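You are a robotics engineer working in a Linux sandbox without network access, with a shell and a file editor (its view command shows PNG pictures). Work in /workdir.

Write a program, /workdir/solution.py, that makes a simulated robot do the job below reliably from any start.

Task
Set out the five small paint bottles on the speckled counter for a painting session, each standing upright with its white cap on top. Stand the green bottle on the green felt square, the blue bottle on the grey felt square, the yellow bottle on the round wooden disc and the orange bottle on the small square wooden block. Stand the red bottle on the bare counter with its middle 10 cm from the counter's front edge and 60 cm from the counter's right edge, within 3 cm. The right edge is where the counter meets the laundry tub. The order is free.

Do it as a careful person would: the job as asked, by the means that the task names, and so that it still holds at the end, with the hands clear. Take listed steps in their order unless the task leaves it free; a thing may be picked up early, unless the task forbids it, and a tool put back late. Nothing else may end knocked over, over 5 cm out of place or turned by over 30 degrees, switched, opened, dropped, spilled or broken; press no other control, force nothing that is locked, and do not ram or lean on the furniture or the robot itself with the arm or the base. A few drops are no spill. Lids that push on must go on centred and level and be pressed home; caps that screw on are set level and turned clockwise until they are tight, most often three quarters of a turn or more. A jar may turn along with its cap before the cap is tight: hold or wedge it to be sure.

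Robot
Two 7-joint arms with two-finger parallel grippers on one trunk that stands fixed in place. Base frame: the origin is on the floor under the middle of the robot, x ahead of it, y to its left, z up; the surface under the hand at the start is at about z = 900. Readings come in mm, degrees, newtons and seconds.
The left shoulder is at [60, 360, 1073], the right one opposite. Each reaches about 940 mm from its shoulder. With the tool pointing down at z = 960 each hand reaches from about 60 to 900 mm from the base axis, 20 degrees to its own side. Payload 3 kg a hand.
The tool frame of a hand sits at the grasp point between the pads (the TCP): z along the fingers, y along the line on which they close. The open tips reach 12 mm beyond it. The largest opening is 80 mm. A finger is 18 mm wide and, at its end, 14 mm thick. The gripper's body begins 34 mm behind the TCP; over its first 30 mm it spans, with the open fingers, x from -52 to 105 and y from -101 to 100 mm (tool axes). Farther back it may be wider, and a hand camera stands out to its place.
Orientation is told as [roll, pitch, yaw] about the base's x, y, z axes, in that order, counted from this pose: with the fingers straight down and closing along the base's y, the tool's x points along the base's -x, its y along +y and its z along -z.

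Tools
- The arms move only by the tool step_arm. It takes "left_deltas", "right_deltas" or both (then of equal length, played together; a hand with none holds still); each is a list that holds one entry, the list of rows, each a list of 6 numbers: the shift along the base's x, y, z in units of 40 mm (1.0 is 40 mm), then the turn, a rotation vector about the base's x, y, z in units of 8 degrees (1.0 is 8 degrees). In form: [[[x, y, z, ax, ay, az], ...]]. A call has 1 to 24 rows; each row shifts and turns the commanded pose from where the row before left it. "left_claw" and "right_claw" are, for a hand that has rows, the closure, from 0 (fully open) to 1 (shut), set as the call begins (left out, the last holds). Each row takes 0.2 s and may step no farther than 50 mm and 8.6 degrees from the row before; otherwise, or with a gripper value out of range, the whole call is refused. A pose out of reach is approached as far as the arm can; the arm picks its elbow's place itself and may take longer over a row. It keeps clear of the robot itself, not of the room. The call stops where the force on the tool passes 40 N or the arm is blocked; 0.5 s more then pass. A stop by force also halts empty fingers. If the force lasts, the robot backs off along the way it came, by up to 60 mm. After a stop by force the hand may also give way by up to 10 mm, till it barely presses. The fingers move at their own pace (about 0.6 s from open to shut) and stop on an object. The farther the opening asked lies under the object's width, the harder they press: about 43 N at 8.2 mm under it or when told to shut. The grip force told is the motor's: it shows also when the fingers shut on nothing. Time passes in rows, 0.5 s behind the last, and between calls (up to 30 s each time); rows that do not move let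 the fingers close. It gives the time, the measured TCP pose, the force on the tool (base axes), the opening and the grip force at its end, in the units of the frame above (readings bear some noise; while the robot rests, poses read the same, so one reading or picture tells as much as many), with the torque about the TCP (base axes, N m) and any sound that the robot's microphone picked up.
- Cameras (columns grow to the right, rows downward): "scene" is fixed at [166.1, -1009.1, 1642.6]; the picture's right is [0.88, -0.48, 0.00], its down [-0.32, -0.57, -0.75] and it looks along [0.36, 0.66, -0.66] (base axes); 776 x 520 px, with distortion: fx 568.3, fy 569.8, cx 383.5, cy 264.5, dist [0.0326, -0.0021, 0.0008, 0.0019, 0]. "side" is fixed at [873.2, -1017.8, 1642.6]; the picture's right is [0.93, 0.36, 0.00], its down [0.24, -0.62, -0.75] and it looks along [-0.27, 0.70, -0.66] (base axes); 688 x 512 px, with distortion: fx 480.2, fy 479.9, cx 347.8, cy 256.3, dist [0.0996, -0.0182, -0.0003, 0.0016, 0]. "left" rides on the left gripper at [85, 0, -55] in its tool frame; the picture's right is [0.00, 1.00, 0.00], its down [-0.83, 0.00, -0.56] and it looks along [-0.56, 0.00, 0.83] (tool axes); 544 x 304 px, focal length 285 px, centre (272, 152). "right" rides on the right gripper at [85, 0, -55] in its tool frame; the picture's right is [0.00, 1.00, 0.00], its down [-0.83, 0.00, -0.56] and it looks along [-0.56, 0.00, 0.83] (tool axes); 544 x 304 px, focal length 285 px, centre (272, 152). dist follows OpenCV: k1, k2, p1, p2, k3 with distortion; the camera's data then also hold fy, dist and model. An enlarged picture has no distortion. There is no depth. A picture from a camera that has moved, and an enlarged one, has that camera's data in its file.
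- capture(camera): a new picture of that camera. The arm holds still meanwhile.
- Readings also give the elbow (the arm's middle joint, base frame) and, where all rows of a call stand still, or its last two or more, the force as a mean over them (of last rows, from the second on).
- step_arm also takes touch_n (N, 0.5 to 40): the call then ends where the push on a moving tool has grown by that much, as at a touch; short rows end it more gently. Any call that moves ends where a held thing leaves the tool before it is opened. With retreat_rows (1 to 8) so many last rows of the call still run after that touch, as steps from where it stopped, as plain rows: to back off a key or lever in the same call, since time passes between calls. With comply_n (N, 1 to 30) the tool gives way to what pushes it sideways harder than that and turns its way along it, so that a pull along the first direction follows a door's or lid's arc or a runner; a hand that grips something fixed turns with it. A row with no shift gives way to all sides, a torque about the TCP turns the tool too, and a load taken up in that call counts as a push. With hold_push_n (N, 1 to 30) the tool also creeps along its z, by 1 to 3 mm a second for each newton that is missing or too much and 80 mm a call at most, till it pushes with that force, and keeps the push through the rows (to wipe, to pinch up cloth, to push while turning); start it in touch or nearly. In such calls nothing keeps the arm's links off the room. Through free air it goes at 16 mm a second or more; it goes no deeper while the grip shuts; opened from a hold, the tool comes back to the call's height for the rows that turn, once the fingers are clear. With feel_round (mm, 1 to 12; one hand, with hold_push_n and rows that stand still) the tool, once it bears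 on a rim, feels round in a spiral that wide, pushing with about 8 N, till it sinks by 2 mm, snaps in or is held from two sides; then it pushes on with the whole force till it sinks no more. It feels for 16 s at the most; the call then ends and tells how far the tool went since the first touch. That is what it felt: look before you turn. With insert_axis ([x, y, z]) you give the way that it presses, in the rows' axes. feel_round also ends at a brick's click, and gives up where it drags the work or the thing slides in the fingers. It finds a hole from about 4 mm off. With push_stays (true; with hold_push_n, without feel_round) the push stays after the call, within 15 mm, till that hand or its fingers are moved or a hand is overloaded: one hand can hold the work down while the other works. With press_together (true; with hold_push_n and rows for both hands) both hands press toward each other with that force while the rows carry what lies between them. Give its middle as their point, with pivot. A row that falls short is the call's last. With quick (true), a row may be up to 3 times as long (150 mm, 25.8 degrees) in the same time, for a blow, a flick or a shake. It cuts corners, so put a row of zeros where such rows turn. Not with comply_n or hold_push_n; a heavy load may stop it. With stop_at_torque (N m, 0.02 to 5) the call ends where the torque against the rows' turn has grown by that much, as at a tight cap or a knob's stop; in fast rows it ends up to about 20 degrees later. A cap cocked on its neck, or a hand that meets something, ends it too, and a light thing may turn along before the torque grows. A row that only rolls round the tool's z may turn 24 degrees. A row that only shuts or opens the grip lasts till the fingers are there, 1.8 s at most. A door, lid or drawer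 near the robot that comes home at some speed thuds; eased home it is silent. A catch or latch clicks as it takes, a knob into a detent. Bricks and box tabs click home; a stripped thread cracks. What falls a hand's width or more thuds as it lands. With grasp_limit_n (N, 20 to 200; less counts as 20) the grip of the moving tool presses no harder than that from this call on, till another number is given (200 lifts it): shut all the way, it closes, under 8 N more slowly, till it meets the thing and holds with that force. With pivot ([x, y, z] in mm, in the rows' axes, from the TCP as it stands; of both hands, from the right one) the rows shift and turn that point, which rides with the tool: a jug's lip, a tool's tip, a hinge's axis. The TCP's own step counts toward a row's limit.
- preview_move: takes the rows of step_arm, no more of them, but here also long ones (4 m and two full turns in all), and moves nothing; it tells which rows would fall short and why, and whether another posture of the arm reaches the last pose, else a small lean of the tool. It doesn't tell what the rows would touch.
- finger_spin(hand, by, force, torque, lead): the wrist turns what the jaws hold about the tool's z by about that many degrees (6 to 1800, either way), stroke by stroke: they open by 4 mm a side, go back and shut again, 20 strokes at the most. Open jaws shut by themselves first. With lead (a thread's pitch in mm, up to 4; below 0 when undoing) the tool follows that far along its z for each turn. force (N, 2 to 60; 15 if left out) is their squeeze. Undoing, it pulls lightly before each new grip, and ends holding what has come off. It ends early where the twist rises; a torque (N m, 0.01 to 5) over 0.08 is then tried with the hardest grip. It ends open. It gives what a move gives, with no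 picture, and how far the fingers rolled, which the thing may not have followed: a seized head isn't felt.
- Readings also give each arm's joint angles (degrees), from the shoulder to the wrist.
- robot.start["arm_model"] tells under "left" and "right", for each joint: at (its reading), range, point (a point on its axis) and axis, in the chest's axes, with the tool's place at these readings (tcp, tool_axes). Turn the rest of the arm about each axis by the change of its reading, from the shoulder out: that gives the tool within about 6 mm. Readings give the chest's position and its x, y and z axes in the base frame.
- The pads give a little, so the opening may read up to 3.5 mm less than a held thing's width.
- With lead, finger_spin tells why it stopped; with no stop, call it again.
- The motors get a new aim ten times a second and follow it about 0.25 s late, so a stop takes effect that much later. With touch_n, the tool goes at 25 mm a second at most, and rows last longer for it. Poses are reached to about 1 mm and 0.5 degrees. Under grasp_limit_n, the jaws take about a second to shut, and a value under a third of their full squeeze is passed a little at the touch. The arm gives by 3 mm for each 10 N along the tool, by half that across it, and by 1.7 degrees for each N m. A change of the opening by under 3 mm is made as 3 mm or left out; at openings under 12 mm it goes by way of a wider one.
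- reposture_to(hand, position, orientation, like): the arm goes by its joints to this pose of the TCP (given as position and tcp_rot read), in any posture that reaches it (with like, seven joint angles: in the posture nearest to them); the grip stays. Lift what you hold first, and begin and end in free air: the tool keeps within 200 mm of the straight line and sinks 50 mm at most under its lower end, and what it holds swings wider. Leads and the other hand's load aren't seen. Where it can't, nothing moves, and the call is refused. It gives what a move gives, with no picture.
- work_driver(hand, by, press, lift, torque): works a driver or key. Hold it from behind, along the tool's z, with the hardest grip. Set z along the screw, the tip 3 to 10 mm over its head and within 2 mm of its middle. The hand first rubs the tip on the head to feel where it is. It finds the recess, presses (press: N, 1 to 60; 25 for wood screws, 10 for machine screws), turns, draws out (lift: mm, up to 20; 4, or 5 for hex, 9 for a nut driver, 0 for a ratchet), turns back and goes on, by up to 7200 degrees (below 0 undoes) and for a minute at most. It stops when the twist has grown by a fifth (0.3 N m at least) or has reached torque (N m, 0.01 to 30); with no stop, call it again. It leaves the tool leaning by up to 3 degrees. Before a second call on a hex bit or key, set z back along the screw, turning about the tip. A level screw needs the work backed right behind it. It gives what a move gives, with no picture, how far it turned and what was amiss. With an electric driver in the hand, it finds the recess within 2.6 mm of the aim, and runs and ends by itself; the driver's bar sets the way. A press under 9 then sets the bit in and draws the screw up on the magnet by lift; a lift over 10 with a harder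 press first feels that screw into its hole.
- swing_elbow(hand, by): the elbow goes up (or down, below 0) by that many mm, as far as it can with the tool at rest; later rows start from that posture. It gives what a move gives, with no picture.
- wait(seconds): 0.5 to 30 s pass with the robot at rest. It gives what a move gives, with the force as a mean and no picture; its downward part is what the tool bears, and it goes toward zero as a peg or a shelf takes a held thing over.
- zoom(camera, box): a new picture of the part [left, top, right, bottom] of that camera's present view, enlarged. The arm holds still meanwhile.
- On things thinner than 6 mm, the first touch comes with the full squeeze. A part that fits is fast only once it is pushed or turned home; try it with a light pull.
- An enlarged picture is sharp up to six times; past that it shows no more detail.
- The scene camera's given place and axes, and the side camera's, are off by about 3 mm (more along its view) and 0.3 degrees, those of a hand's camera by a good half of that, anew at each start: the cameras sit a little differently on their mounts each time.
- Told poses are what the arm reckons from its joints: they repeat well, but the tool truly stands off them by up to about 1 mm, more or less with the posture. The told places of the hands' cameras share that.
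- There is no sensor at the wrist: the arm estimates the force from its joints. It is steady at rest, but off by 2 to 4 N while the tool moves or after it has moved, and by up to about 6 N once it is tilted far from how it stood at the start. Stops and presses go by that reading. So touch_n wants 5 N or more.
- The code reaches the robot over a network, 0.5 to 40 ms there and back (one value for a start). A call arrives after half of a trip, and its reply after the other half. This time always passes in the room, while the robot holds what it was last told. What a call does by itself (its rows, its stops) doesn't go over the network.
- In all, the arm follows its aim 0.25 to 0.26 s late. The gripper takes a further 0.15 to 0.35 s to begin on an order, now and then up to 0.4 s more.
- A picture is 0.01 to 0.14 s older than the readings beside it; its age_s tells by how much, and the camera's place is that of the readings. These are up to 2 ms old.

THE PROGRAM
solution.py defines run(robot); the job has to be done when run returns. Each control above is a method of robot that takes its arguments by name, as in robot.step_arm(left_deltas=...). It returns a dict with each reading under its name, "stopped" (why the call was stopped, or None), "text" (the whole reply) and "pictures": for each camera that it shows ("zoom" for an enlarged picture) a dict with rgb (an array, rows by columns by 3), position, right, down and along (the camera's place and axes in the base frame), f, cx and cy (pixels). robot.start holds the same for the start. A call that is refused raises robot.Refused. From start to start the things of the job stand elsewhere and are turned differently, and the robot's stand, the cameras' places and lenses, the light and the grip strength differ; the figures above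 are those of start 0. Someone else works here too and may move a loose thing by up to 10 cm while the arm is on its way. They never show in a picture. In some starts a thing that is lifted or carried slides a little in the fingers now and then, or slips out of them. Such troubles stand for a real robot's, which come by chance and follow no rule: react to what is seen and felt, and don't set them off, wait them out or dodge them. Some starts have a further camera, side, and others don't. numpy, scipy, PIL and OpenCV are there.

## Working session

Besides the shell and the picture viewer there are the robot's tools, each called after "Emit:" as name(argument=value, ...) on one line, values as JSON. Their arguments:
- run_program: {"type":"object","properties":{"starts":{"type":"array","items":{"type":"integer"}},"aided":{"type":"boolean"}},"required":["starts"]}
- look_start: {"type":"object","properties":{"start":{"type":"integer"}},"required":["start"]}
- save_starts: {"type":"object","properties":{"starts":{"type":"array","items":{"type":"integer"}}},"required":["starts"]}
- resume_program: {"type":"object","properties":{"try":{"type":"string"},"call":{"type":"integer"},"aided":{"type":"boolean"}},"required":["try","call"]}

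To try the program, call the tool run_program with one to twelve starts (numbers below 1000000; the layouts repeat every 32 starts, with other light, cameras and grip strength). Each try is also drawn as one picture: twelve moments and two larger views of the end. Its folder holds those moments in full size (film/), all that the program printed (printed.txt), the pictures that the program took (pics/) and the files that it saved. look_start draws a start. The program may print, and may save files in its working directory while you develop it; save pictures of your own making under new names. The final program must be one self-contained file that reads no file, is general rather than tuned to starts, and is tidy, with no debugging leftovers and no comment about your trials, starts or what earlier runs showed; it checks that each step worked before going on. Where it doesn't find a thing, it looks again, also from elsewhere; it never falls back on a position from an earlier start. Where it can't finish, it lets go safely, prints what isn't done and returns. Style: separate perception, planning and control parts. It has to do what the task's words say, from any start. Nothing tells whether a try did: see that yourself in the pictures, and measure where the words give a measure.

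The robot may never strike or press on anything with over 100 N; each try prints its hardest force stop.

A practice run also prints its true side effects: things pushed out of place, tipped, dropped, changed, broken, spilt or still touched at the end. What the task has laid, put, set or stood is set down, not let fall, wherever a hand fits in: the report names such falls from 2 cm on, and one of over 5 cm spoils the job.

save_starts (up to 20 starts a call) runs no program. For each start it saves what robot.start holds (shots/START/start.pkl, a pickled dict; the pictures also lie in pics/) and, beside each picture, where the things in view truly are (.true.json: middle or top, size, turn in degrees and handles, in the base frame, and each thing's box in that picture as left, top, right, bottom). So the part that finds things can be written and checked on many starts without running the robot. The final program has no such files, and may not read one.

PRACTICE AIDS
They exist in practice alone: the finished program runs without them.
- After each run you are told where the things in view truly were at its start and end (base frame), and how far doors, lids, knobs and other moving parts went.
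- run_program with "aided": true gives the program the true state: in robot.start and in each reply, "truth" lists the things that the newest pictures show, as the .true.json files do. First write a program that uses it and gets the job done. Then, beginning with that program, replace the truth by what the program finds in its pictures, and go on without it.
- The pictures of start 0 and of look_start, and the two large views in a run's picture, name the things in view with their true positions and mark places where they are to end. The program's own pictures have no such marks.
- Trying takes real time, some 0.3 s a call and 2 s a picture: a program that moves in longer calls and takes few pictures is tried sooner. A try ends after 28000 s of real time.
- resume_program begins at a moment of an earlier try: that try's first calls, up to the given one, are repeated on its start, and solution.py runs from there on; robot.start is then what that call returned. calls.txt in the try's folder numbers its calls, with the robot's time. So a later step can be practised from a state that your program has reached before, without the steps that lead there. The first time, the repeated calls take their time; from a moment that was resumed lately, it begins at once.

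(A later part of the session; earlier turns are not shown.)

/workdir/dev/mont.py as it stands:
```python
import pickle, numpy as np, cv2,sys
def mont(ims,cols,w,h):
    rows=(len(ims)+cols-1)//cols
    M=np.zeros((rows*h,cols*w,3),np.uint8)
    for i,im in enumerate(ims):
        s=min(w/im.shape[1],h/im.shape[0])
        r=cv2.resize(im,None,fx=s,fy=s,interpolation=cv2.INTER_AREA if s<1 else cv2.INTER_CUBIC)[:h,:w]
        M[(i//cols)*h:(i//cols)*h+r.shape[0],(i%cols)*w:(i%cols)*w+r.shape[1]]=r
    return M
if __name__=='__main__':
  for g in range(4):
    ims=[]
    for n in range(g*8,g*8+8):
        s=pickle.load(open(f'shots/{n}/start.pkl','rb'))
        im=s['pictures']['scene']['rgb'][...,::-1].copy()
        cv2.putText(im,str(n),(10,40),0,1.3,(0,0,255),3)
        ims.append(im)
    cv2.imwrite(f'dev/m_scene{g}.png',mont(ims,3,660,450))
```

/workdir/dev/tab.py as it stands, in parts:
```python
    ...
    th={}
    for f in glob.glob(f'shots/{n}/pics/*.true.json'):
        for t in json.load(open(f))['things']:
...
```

View /workdir/dev/m_scene0.png

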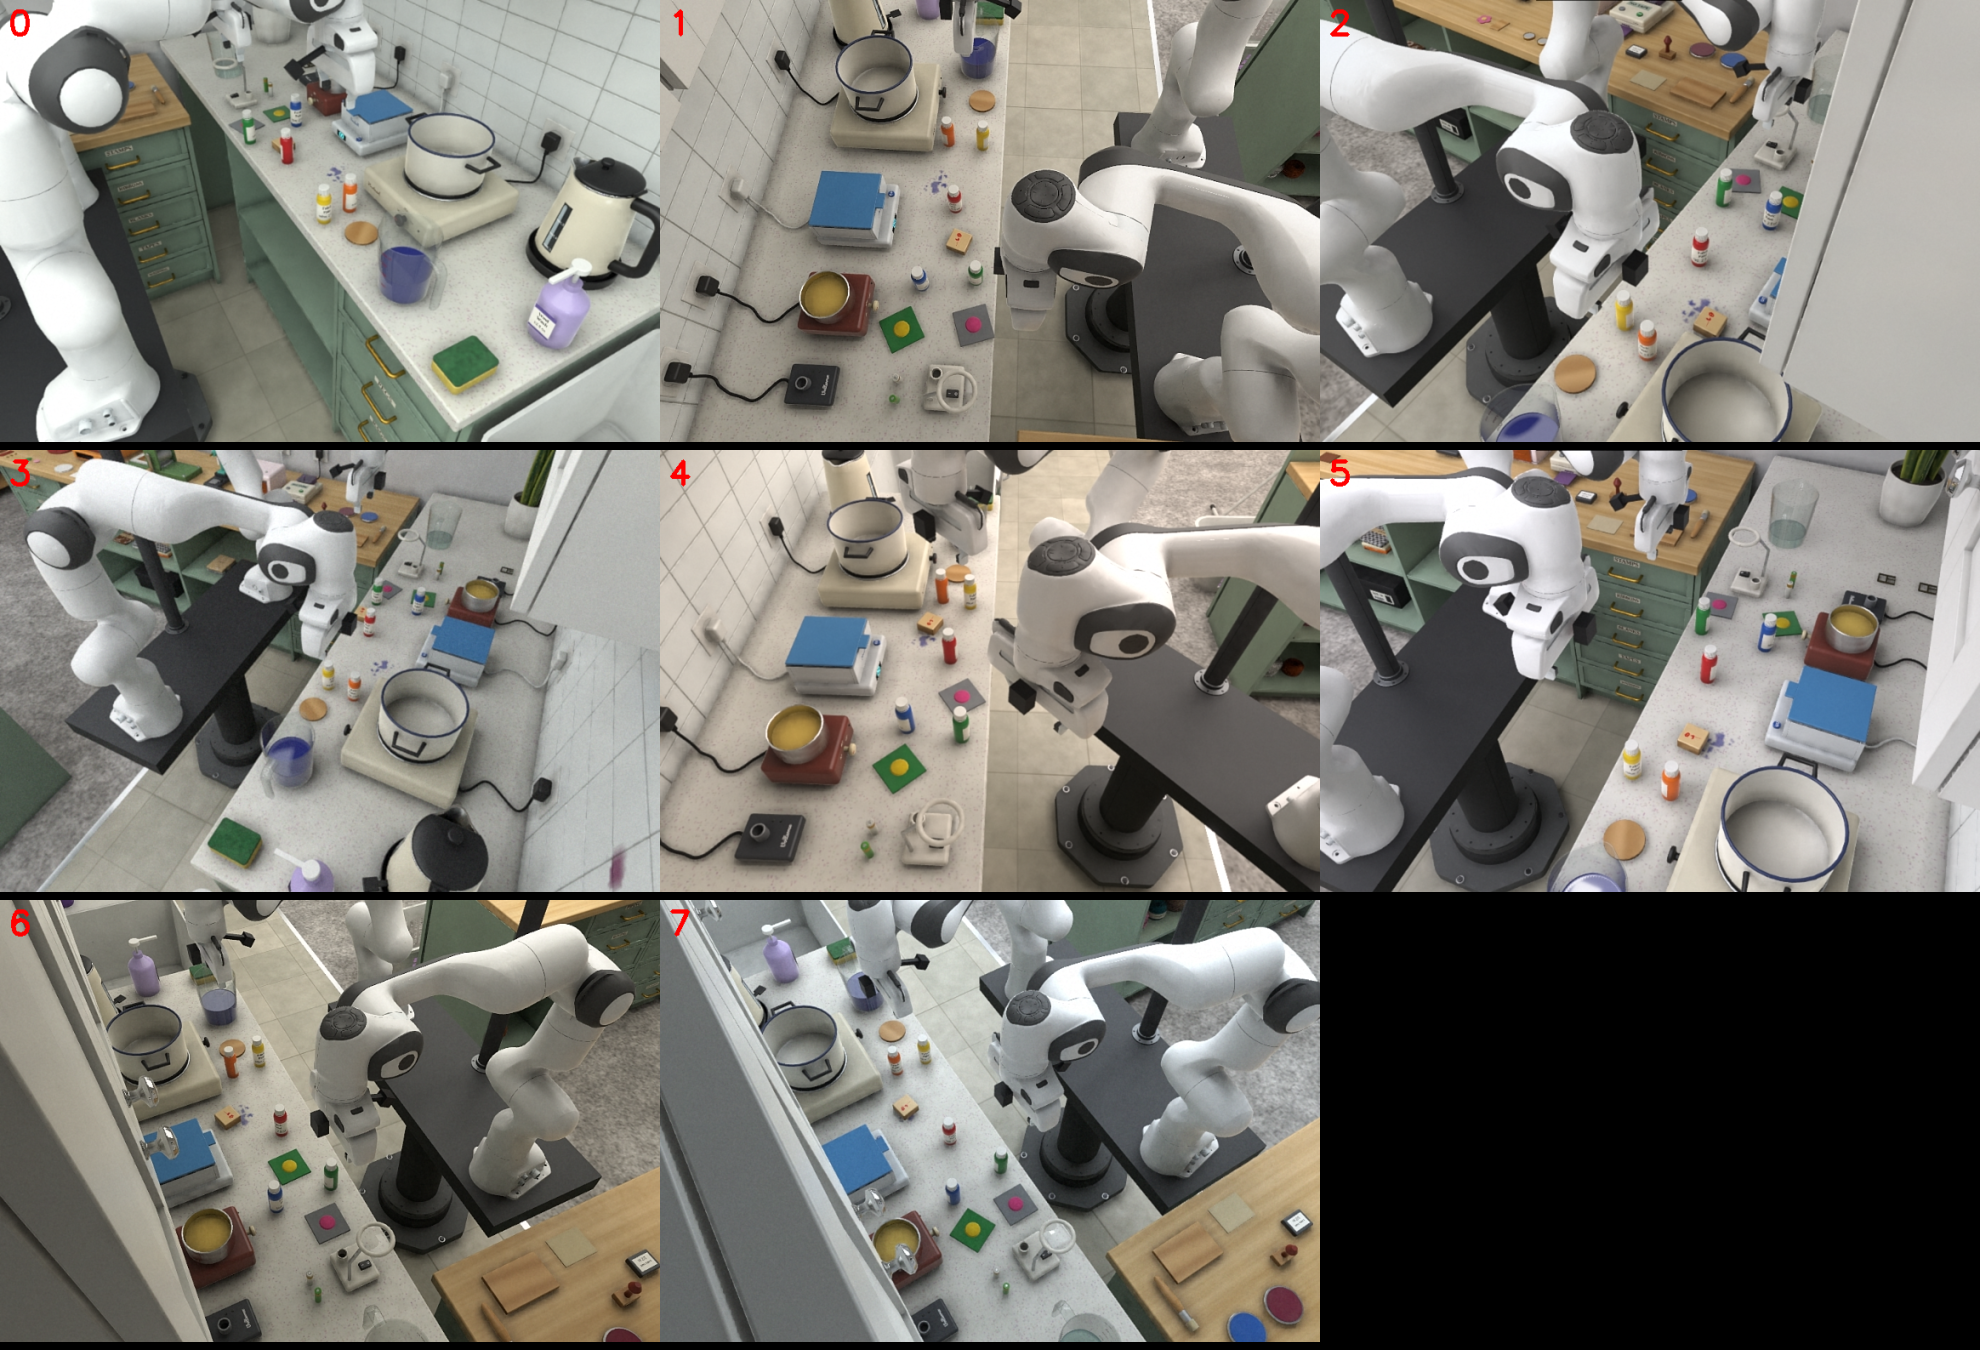

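View /workdir/dev/m_scene1.png

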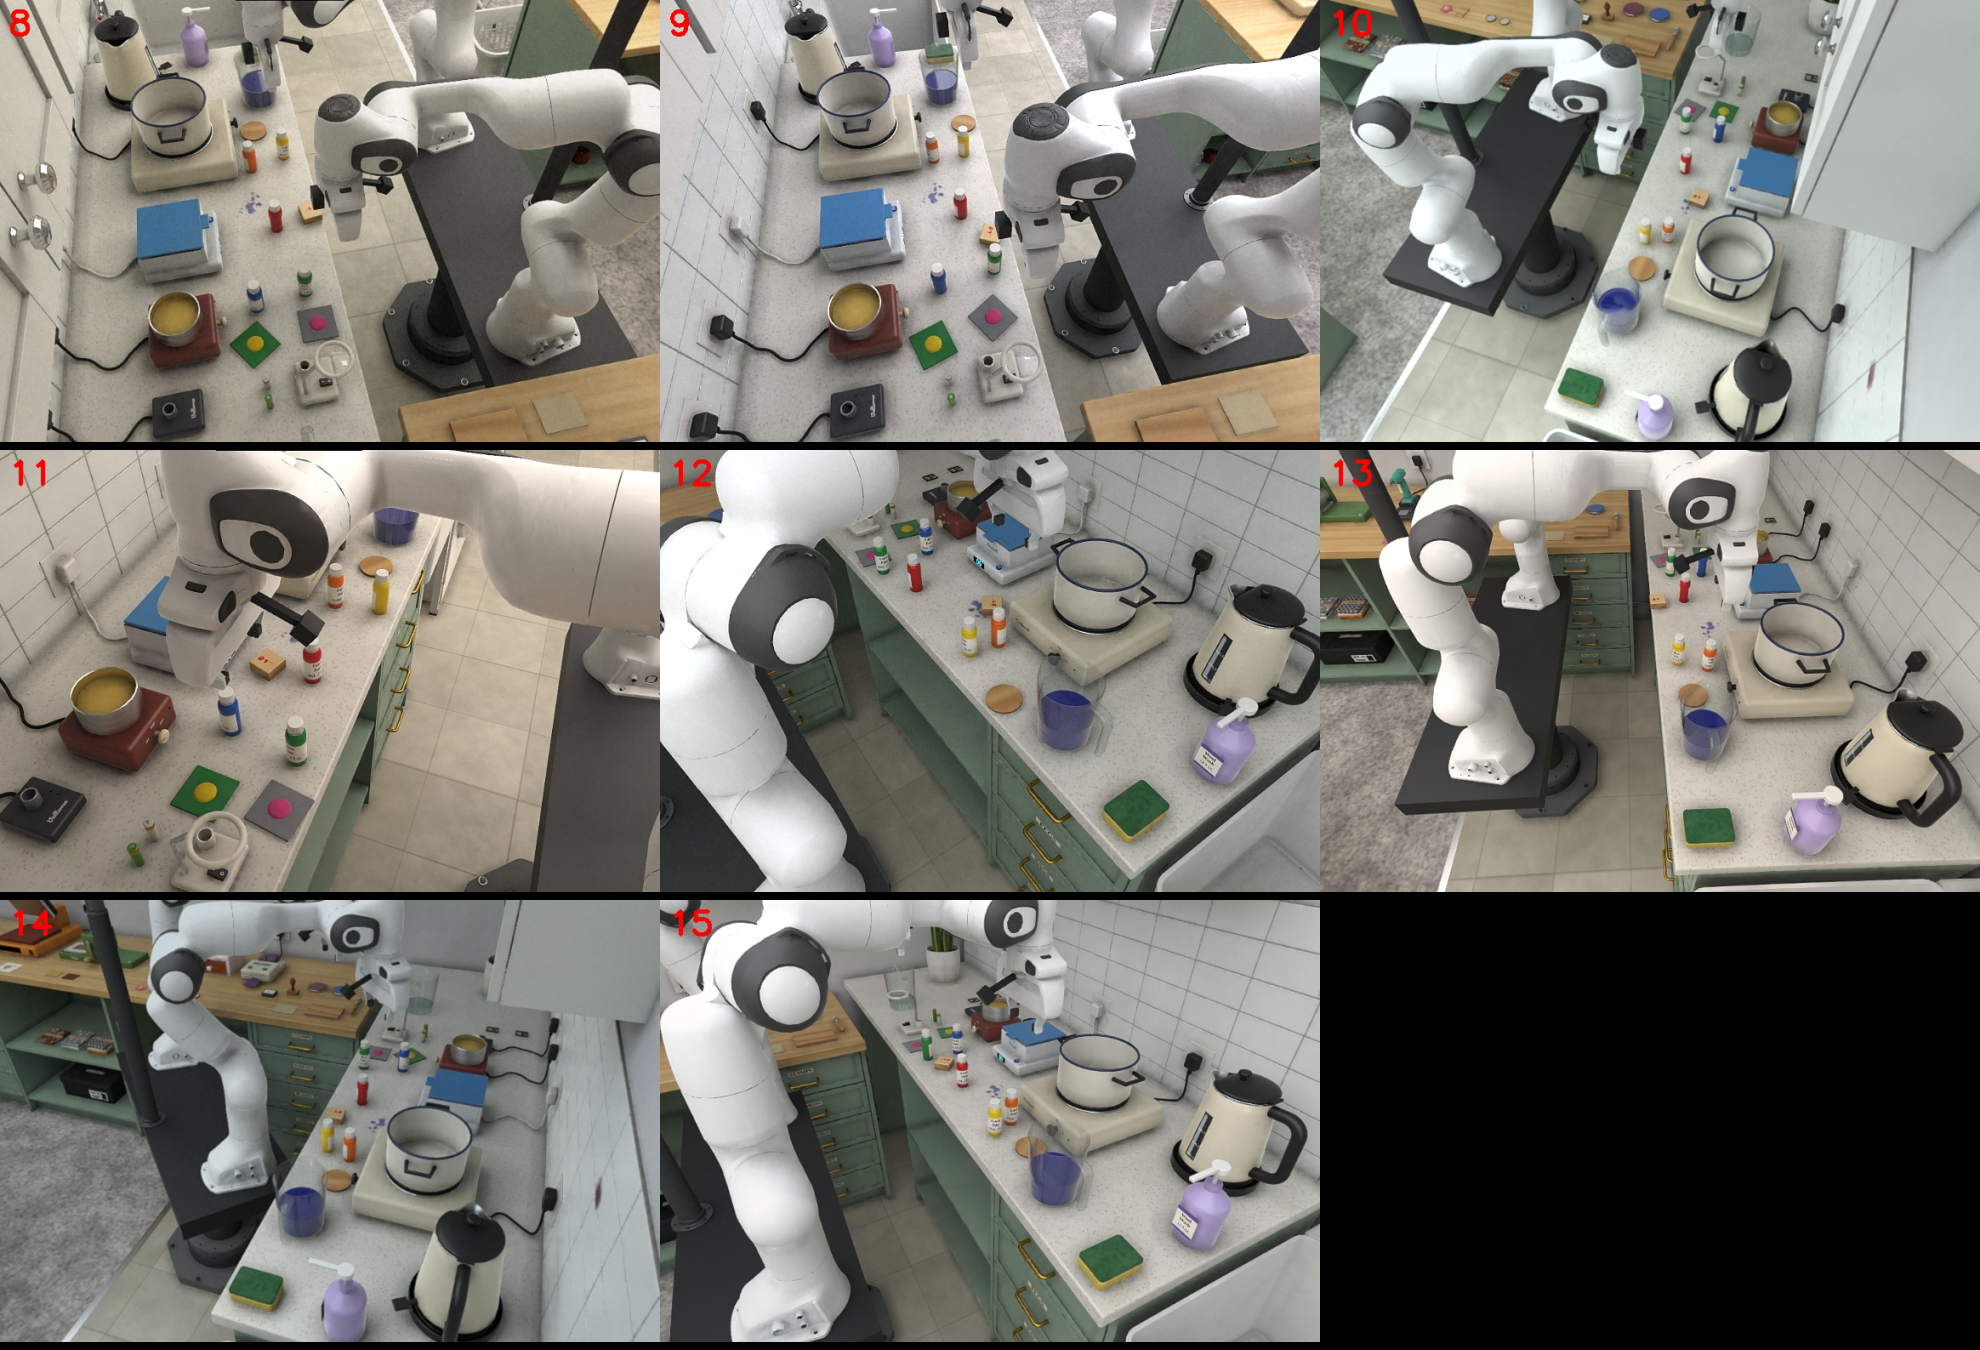

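```bash
cd /workdir; grep -E "^==|scene |counter" dev/tab.txt | sed -e "s/chest.*//" -e "s/(520.*//" -e "s/\[0.0, 0.0, 0.0\]//g" | paste - - - | sed -e 's/  */ /g' -e 's/dye counter top//' -e "s/'//g"; grep -v "^==" dev/tab.txt | grep -v scene | sed 's/(.*//' | sort | uniq -c; grep -E "paint bottle|felt|block|blank" dev/tab.txt | sed -e 's/(.*, \([0-9.]*\)) /\1 /' -e 's/\] [-0-9.]* /] /' | sort | uniq -c
```

```text
== 0 [scene, right, left, side] L [556.2, 199.3, 1153.2] [0.1, 0.1, -0.1] R [623.7, -224.2, 1201.0] [-0.2, 0.0, 0.0] 	 scene [ 166.1 -1009.1 1642.6] 568.3 	  (650.0, -160.0, 900.0) [1160.0, 200.0] -90.0 None
== 1 [scene, right, left, side] L [487.0, 242.6, 1204.1] [0.0, 0.0, 0.1] R [621.9, -282.8, 1225.7] 	 scene [ 538.8 487.5 1928.2] 529.6 	  (650.0, -160.0, 900.0) [1160.0, 200.0] -90.0 None
== 2 [scene, right, left, side] L [609.1, 317.9, 1136.6] R [603.9, -255.2, 1185.5] 	 scene [ 935.1 -661. 1889.7] 694.1 	  (600.0, -110.0, 900.0) [1160.0, 200.0] -90.0 None
== 3 [scene, right, left, side] L [450.1, 294.6, 1229.2] R [576.3, -196.1, 1152.6] [-0.1, -0.1, 0.3] 	 scene [ 846.5 -793.1 1786. ] 470.8 	  (600.0, -60.0, 900.0) [1160.0, 200.0] -90.0 None
== 4 [scene, right, left, side] L [477.2, -87.7, 1153.7] R [377.6, -429.1, 1219.9] [0.0, 0.0, -0.1] 	 scene [ 813.2 157. 1740. ] 535.1 	  (311.0, -537.0, 900.0) [1160.0, 200.0] -135.0 None
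== 5 [scene, right, left, side] L [476.1, 256.9, 1163.6] R [465.3, -137.8, 1217.4] 	 scene [ 831.1 -686.2 1901.1] 694.1 	  (650.0, -60.0, 900.0) [1160.0, 200.0] -90.0 None
== 6 [scene, right, left, side] L [557.5, 368.1, 1194.4] R [604.9, -227.0, 1188.0] [0.0, -0.1, -0.2] 	 scene [ 861.2 934.3 2030.7] 653.9 	  (600.0, -60.0, 900.0) [1160.0, 200.0] -90.0 None
== 7 [scene, right, left, side] L [501.7, 236.8, 1212.5] R [600.4, -161.0, 1197.0] 	 scene [ 870.5 711.7 2177.9] 661.8 	  (600.0, -110.0, 900.0) [1160.0, 200.0] -90.0 None
== 8 [scene, right, left, side] L [481.8, 205.9, 1133.5] R [558.0, -211.3, 1175.2] 	 scene [ 648.9 911.1 2052.9] 678.9 	  (600.0, -110.0, 900.0) [1160.0, 200.0] -90.0 None
== 9 [scene, right, left, side] L [505.1, 287.2, 1138.4] [0.0, 0.1, 0.0] R [536.7, -171.6, 1233.2] 	 scene [ 657.4 684.8 1784.2] 492.6 	  (600.0, -110.0, 900.0) [1160.0, 200.0] -90.0 None
== 10 [scene, right, left, side] L [618.1, 295.1, 1223.6] R [502.1, -195.1, 1233.9] 	 scene [ 815.4 -955.6 2183.5] 621.0 	  (600.0, -110.0, 900.0) [1160.0, 200.0] -90.0 None
== 11 [scene, right, left, side] L [622.4, 309.6, 1204.3] R [619.0, -159.3, 1141.5] 	 scene [ 345.1 749.1 1703.7] 694.1 	  (650.0, -110.0, 900.0) [1160.0, 200.0] -90.0 None
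== 12 [scene, right, left, side] L [587.2, 312.9, 1203.1] R [592.9, -200.3, 1232.7] 	 scene [ 95.3 -826.5 1714.1] 612.2 	  (600.0, -60.0, 900.0) [1160.0, 200.0] -90.0 None
== 13 [scene, right, left, side] L [567.7, 354.0, 1181.1] R [610.4, -266.7, 1196.6] 	 scene [ 416. -968.4 1711.8] 471.5 	  (600.0, -110.0, 900.0) [1160.0, 200.0] -90.0 None
== 14 [scene, right, left, side] L [483.0, -44.6, 1213.9] R [406.5, -465.6, 1222.2] 	 scene [ -271.8 -1545.3 1857.1] 639.0 	  (311.0, -537.0, 900.0) [1160.0, 200.0] -135.0 None
== 15 [scene, right, left, side] L [506.8, 294.3, 1232.0] [0.0, 0.0, -0.1] R [613.8, -243.1, 1199.2] [-0.1, -0.1, 0.0] 	 scene [ 135.5 -981.8 1575.1] 516.1 	  (600.0, -110.0, 900.0) [1160.0, 200.0] -90.0 None
== 16 [scene, right, left, side] L [540.1, 275.1, 1173.1] R [597.5, -276.9, 1135.8] [0.0, -0.1, 0.1] 	 scene [ 246. 796. 1612.2] 694.1 	  (600.0, -110.0, 900.0) [1160.0, 200.0] -90.0 None
== 17 [scene, right, left, side] L [607.6, 312.0, 1225.8] R [643.2, -164.2, 1185.6] 	 scene [ 913.6 776. 2145.1] 662.5 	  (700.0, -110.0, 900.0) [1160.0, 200.0] -90.0 None
== 18 [scene, right, left, side] L [579.8, 365.3, 1136.0] R [674.8, -119.6, 1150.6] [0.1, 0.0, 0.1] 	 scene [ 800.1 942.4 2054.7] 660.7 	  (650.0, -60.0, 900.0) [1160.0, 200.0] -90.0 None
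== 19 [scene, right, left, side] L [568.2, 174.3, 1190.0] R [510.9, -202.0, 1134.8] [0.0, -0.1, 0.1] 	 scene [ 711. -908.7 1783.6] 454.1 	  (600.0, -110.0, 900.0) [1160.0, 200.0] -90.0 None
== 20 [scene, right, left, side] L [554.3, 357.4, 1216.6] [-0.2, -0.1, 0.1] R [546.3, -105.3, 1201.8] 	 scene [ 807.2 797.6 1672.2] 492.3 	  (650.0, -60.0, 900.0) [1160.0, 200.0] -90.0 None
== 21 [scene, right, left, side] L [588.3, 231.1, 1218.4] R [623.7, -201.9, 1155.9] [-0.1, 0.0, 0.1] 	 scene [ 157.1 894.1 2017. ] 694.1 	  (600.0, -110.0, 900.0) [1160.0, 200.0] -90.0 None
== 22 [scene, right, left, side] L [603.3, -18.3, 1147.8] R [432.9, -539.1, 1156.0] [0.0, 0.0, 0.1] 	 scene [ -468.5 -1083.6 1606.2] 470.3 	  (311.0, -537.0, 900.0) [1160.0, 200.0] -135.0 None
== 23 [scene, right, left, side] L [501.3, 259.3, 1206.8] [0.0, 0.0, 0.1] R [548.4, -175.6, 1190.7] [0.0, 0.1, 0.0] 	 scene [ 96.8 749.9 1606.8] 694.1 	  (600.0, -110.0, 900.0) [1160.0, 200.0] -90.0 None
== 24 [scene, right, left, side] L [545.5, 342.1, 1153.8] R [524.8, -116.2, 1237.6] 	 scene [ 675.4 -938.3 1683.8] 473.1 	  (600.0, -60.0, 900.0) [1160.0, 200.0] -90.0 None
== 25 [scene, right, left, side] L [513.6, 342.9, 1139.9] R [480.9, -198.3, 1237.2] 	 scene [ 701.8 -1297.3 1862.7] 652.1 	  (650.0, -110.0, 900.0) [1160.0, 200.0] -90.0 None
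== 26 [scene, right, left, side] L [505.0, 217.3, 1171.8] R [659.2, -223.4, 1188.5] [0.0, 0.0, -0.1] 	 scene [ 259.1 -1018.5 1646.7] 478.0 	  (650.0, -160.0, 900.0) [1160.0, 200.0] -90.0 None
== 27 [scene, right, left, side] L [616.4, 312.8, 1137.0] R [546.0, -207.0, 1158.1] [0.0, 0.0, 0.1] 	 scene [ 219.3 802.9 1593.7] 694.1 	  (600.0, -110.0, 900.0) [1160.0, 200.0] -90.0 None
== 28 [scene, right, left, side] L [506.1, 241.3, 1179.6] [0.0, 0.1, -0.1] R [519.4, -213.9, 1205.4] [-0.1, 0.0, 0.0] 	 scene [ 842.7 -855.1 1715.4] 494.1 	  (600.0, -60.0, 900.0) [1160.0, 200.0] -90.0 None
== 29 [scene, right, left, side] L [548.1, 280.1, 1188.3] R [578.1, -166.3, 1230.7] [0.0, 0.0, 0.1] 	 scene [ 284.6 -917.3 1762.8] 485.5 	  (600.0, -110.0, 900.0) [1160.0, 200.0] -90.0 None
== 30 [scene, right, left, side] L [556.5, 227.0, 1145.6] R [625.4, -155.1, 1190.2] 	 scene [ 882.5 -669.9 1908.5] 694.1 	  (600.0, -110.0, 900.0) [1160.0, 200.0] -90.0 None
== 31 [scene, right, left, side] L [458.6, 326.2, 1197.3] [0.0, 0.1, 0.0] R [504.9, -178.6, 1206.1] [0.0, 0.0, -0.1] 	 scene [ 783.9 834.4 1625.9] 485.0 	  (650.0, -60.0, 900.0) [1160.0, 200.0] -90.0 None
      1     batik wax pot 
     32     dye counter top 
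     14     dye jug 
     25     dye pot 
     64     felt patch 
      5     flat battery 
     11     hot plate 
     30     magnifier light 
    160     paint bottle 
     32     printing block 
     17     spare battery 
      3     ultrasonic cleaner 
      4     ultrasonic cleaner lid 
     11     ultrasonic cleaner start key 
     32     wooden blank 
     64     felt patch 903.0 [80.0, 80.0, 6.0] 0
    160     paint bottle 949.0 [33.0, 33.0, 98.0] 0
     32     printing block 912.0 [50.0, 50.0, 24.0] 0
     32     wooden blank 904.0 [76.0, 76.0, 8.0] 0
```

```bash
cd /workdir; cat > dev/m2.py <<'E'
import sys; sys.path.insert(0,'dev')
from mont import *
ims=[]
for n in [1,2,4,6,11,14,17,22,27]:
    s=pickle.load(open(f'shots/{n}/start.pkl','rb'))
    for c in ['right','left']:
        im=s['pictures'][c]['rgb'][...,::-1].copy()
        cv2.putText(im,str(n),(10,40),0,1.0,(0,0,255),2)
        ims.append(im)
cv2.imwrite('dev/m_hand.png',mont(ims,4,500,282))
ims=[]
for n in range(16,32):
    s=pickle.load(open(f'shots/{n}/start.pkl','rb'))
    im=s['pictures']['scene']['rgb'][...,::-1].copy()
    cv2.putText(im,str(n),(10,40),0,1.3,(0,0,255),3)
    ims.append(im)
cv2.imwrite(f'dev/m_sceneB.png',mont(ims,4,495,335))
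E
python3 dev/m2.py
```

```text
(no output)
```

View /workdir/dev/m_hand.png

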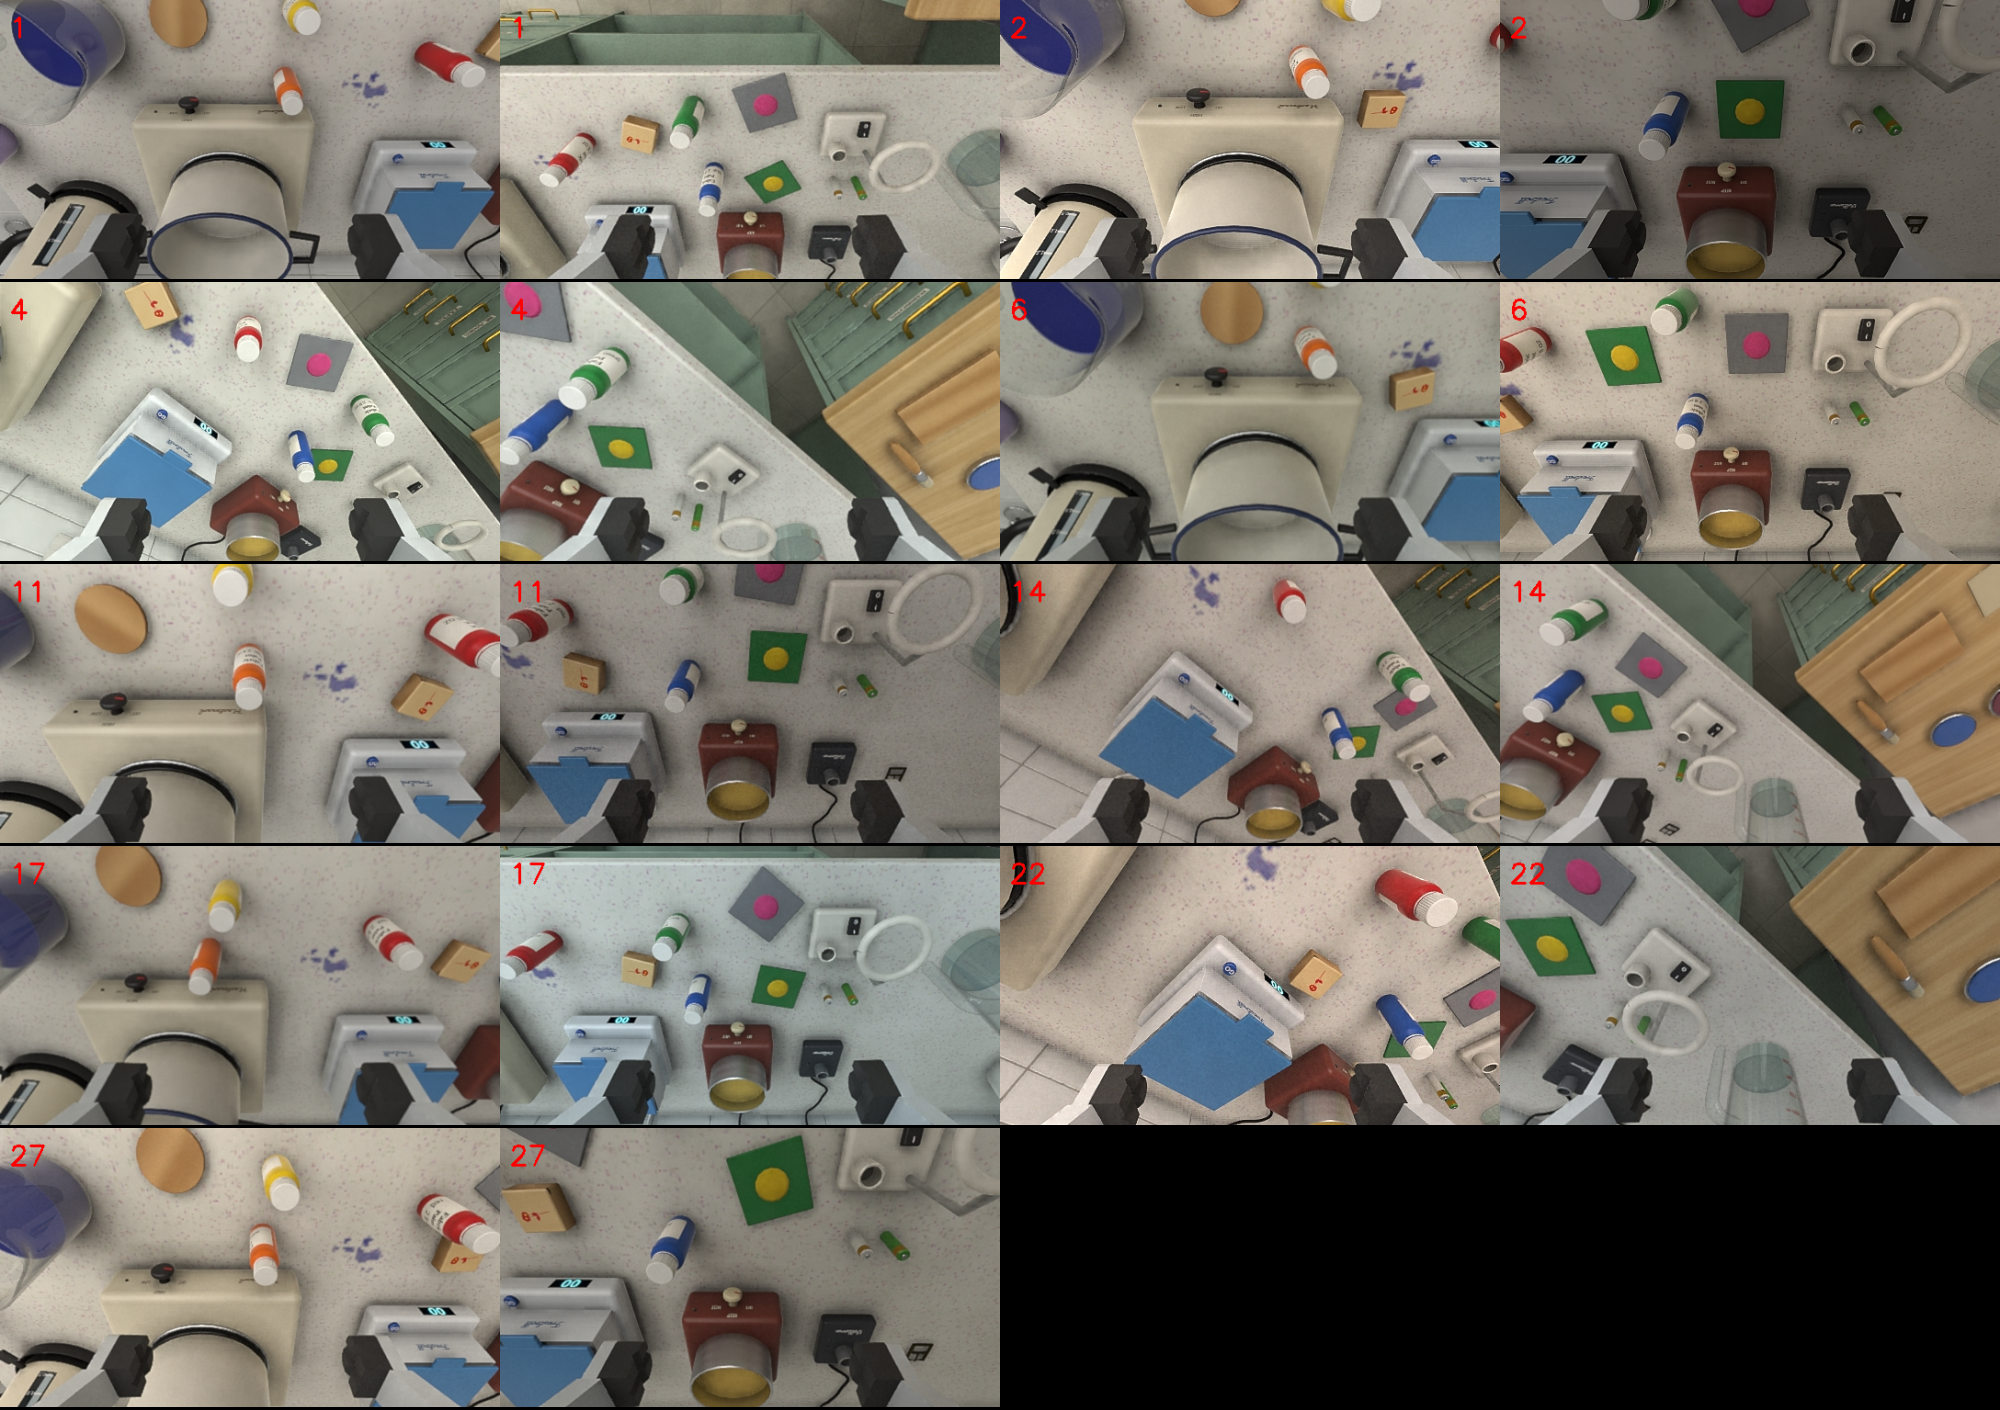

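View /workdir/dev/m_sceneB.png

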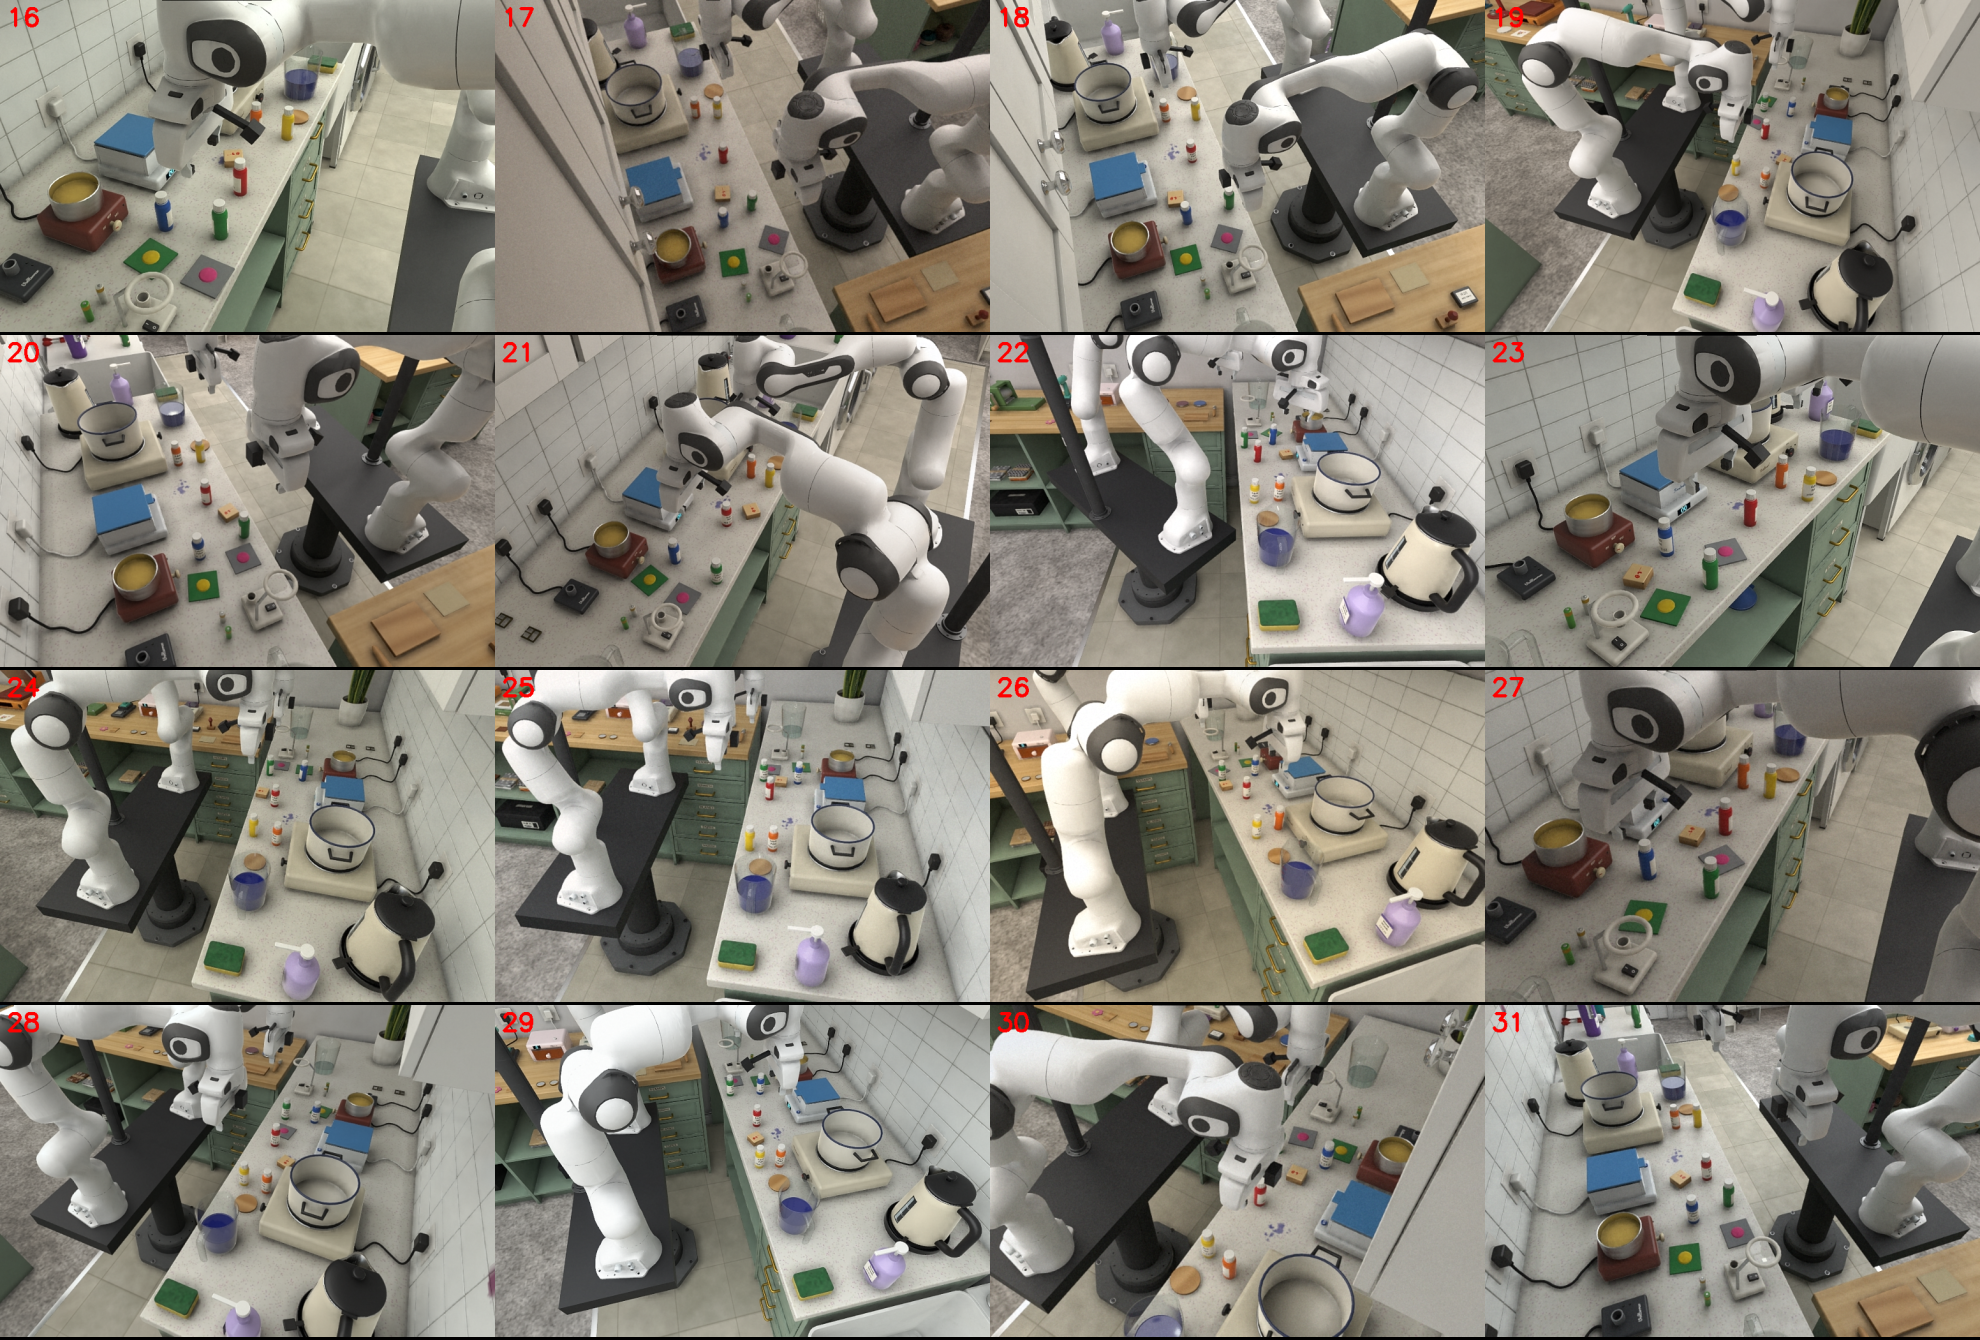

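Emit:
look_start(start=4)

```text
clock: 0.0
left_position: [477.2, -87.7, 1153.7]
left_tcp_rot: [0.0, 0.0, 0.0]
left_wrist_force: [0.0, 0.0, 0.0]
left_torque: [0.0, 0.0, 0.0]
left_width: 80.1
left_gripper_force: 0.0
left_joint angles: [39.9, 9.2, 7.7, 94.7, -1.3, 76.2, 47.9]
left_elbow: [152.8, 266.9, 1372.1]
right_position: [377.6, -429.1, 1219.9]
right_tcp_rot: [0.0, 0.0, -0.1]
right_wrist_force: [0.0, 0.0, 0.0]
right_torque: [0.0, 0.0, 0.0]
right_width: 80.1
right_gripper_force: 0.1
right_joint angles: [-5.0, -42.3, -5.0, 134.8, -3.4, 87.3, -8.4]
right_elbow: [-92.2, -354.0, 1362.1]
chest position: [-0.0, -0.1, 1073.1]
chest axes: [[1.0, 0.0, 0.0], [0.0, 1.0, 0.0], [0.0, 0.0, 1.0]]
pictures: runs/003_start4/pics/000_scene.png, runs/003_start4/pics/000_right.png, runs/003_start4/pics/000_left.png, runs/003_start4/pics/000_side.png
```

View /workdir/runs/003_start4/pics/000_scene.png

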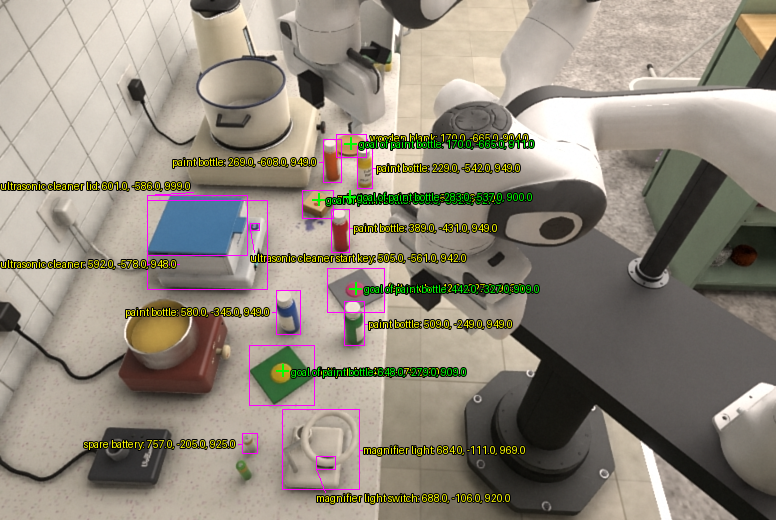

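```bash
cd /workdir; cat > dev/tab2.py <<'E'
import pickle, json, glob, numpy as np, matplotlib
matplotlib.use('Agg')
import matplotlib.pyplot as plt
fig,ax=plt.subplots(figsize=(18,7))
cols={'paint bottle':'k','felt patch':'g','printing block':'brown','wooden blank':'orange'}
seen={}
for n in range(32):
    th={}
    for f in glob.glob(f'shots/{n}/pics/*.true.json'):
        for t in json.load(open(f))['things']:
            th[(t['name'],tuple(t.get('centre',t.get('top'))))]=t
    c=[t for t in th.values() if t['name']=='dye counter top'][0]
    a=np.radians(c['yaw']+90); X=np.array([np.cos(a),np.sin(a)]);Y=np.array([-X[1],X[0]])
    o=np.array(c['top'][:2])-120*X-620*Y   # corner
    if n<8 or a!=0: print(n,'corner',o,'robot in counter frame',-o@X,-o@Y)
    for t in th.values():
        if 'centre' not in t: continue
        p=np.array(t['centre'][:2])-o; u,v=p@X,p@Y
        if t['name'] in cols: ax.plot(-v,u,'o',color=cols[t['name']],ms=4)
        else: seen.setdefault(t['name'],[]).append((round(u),round(v),t['centre'][2],t.get('size')))
for k,v in seen.items(): print(k,v[0],np.ptp(np.array([x[:3] for x in v]),axis=0))
ax.plot(-600,100,'r+',ms=20)
ax.set_aspect('equal');ax.grid();plt.savefig('dev/lay.png',bbox_inches='tight')
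E
python3 dev/tab2.py
```

```text
Traceback (most recent call last):
  File "/workdir/dev/tab2.py", line 1, in <module>
    import pickle, json, glob, numpy as np, matplotlib
ModuleNotFoundError: No module named 'matplotlib'
```

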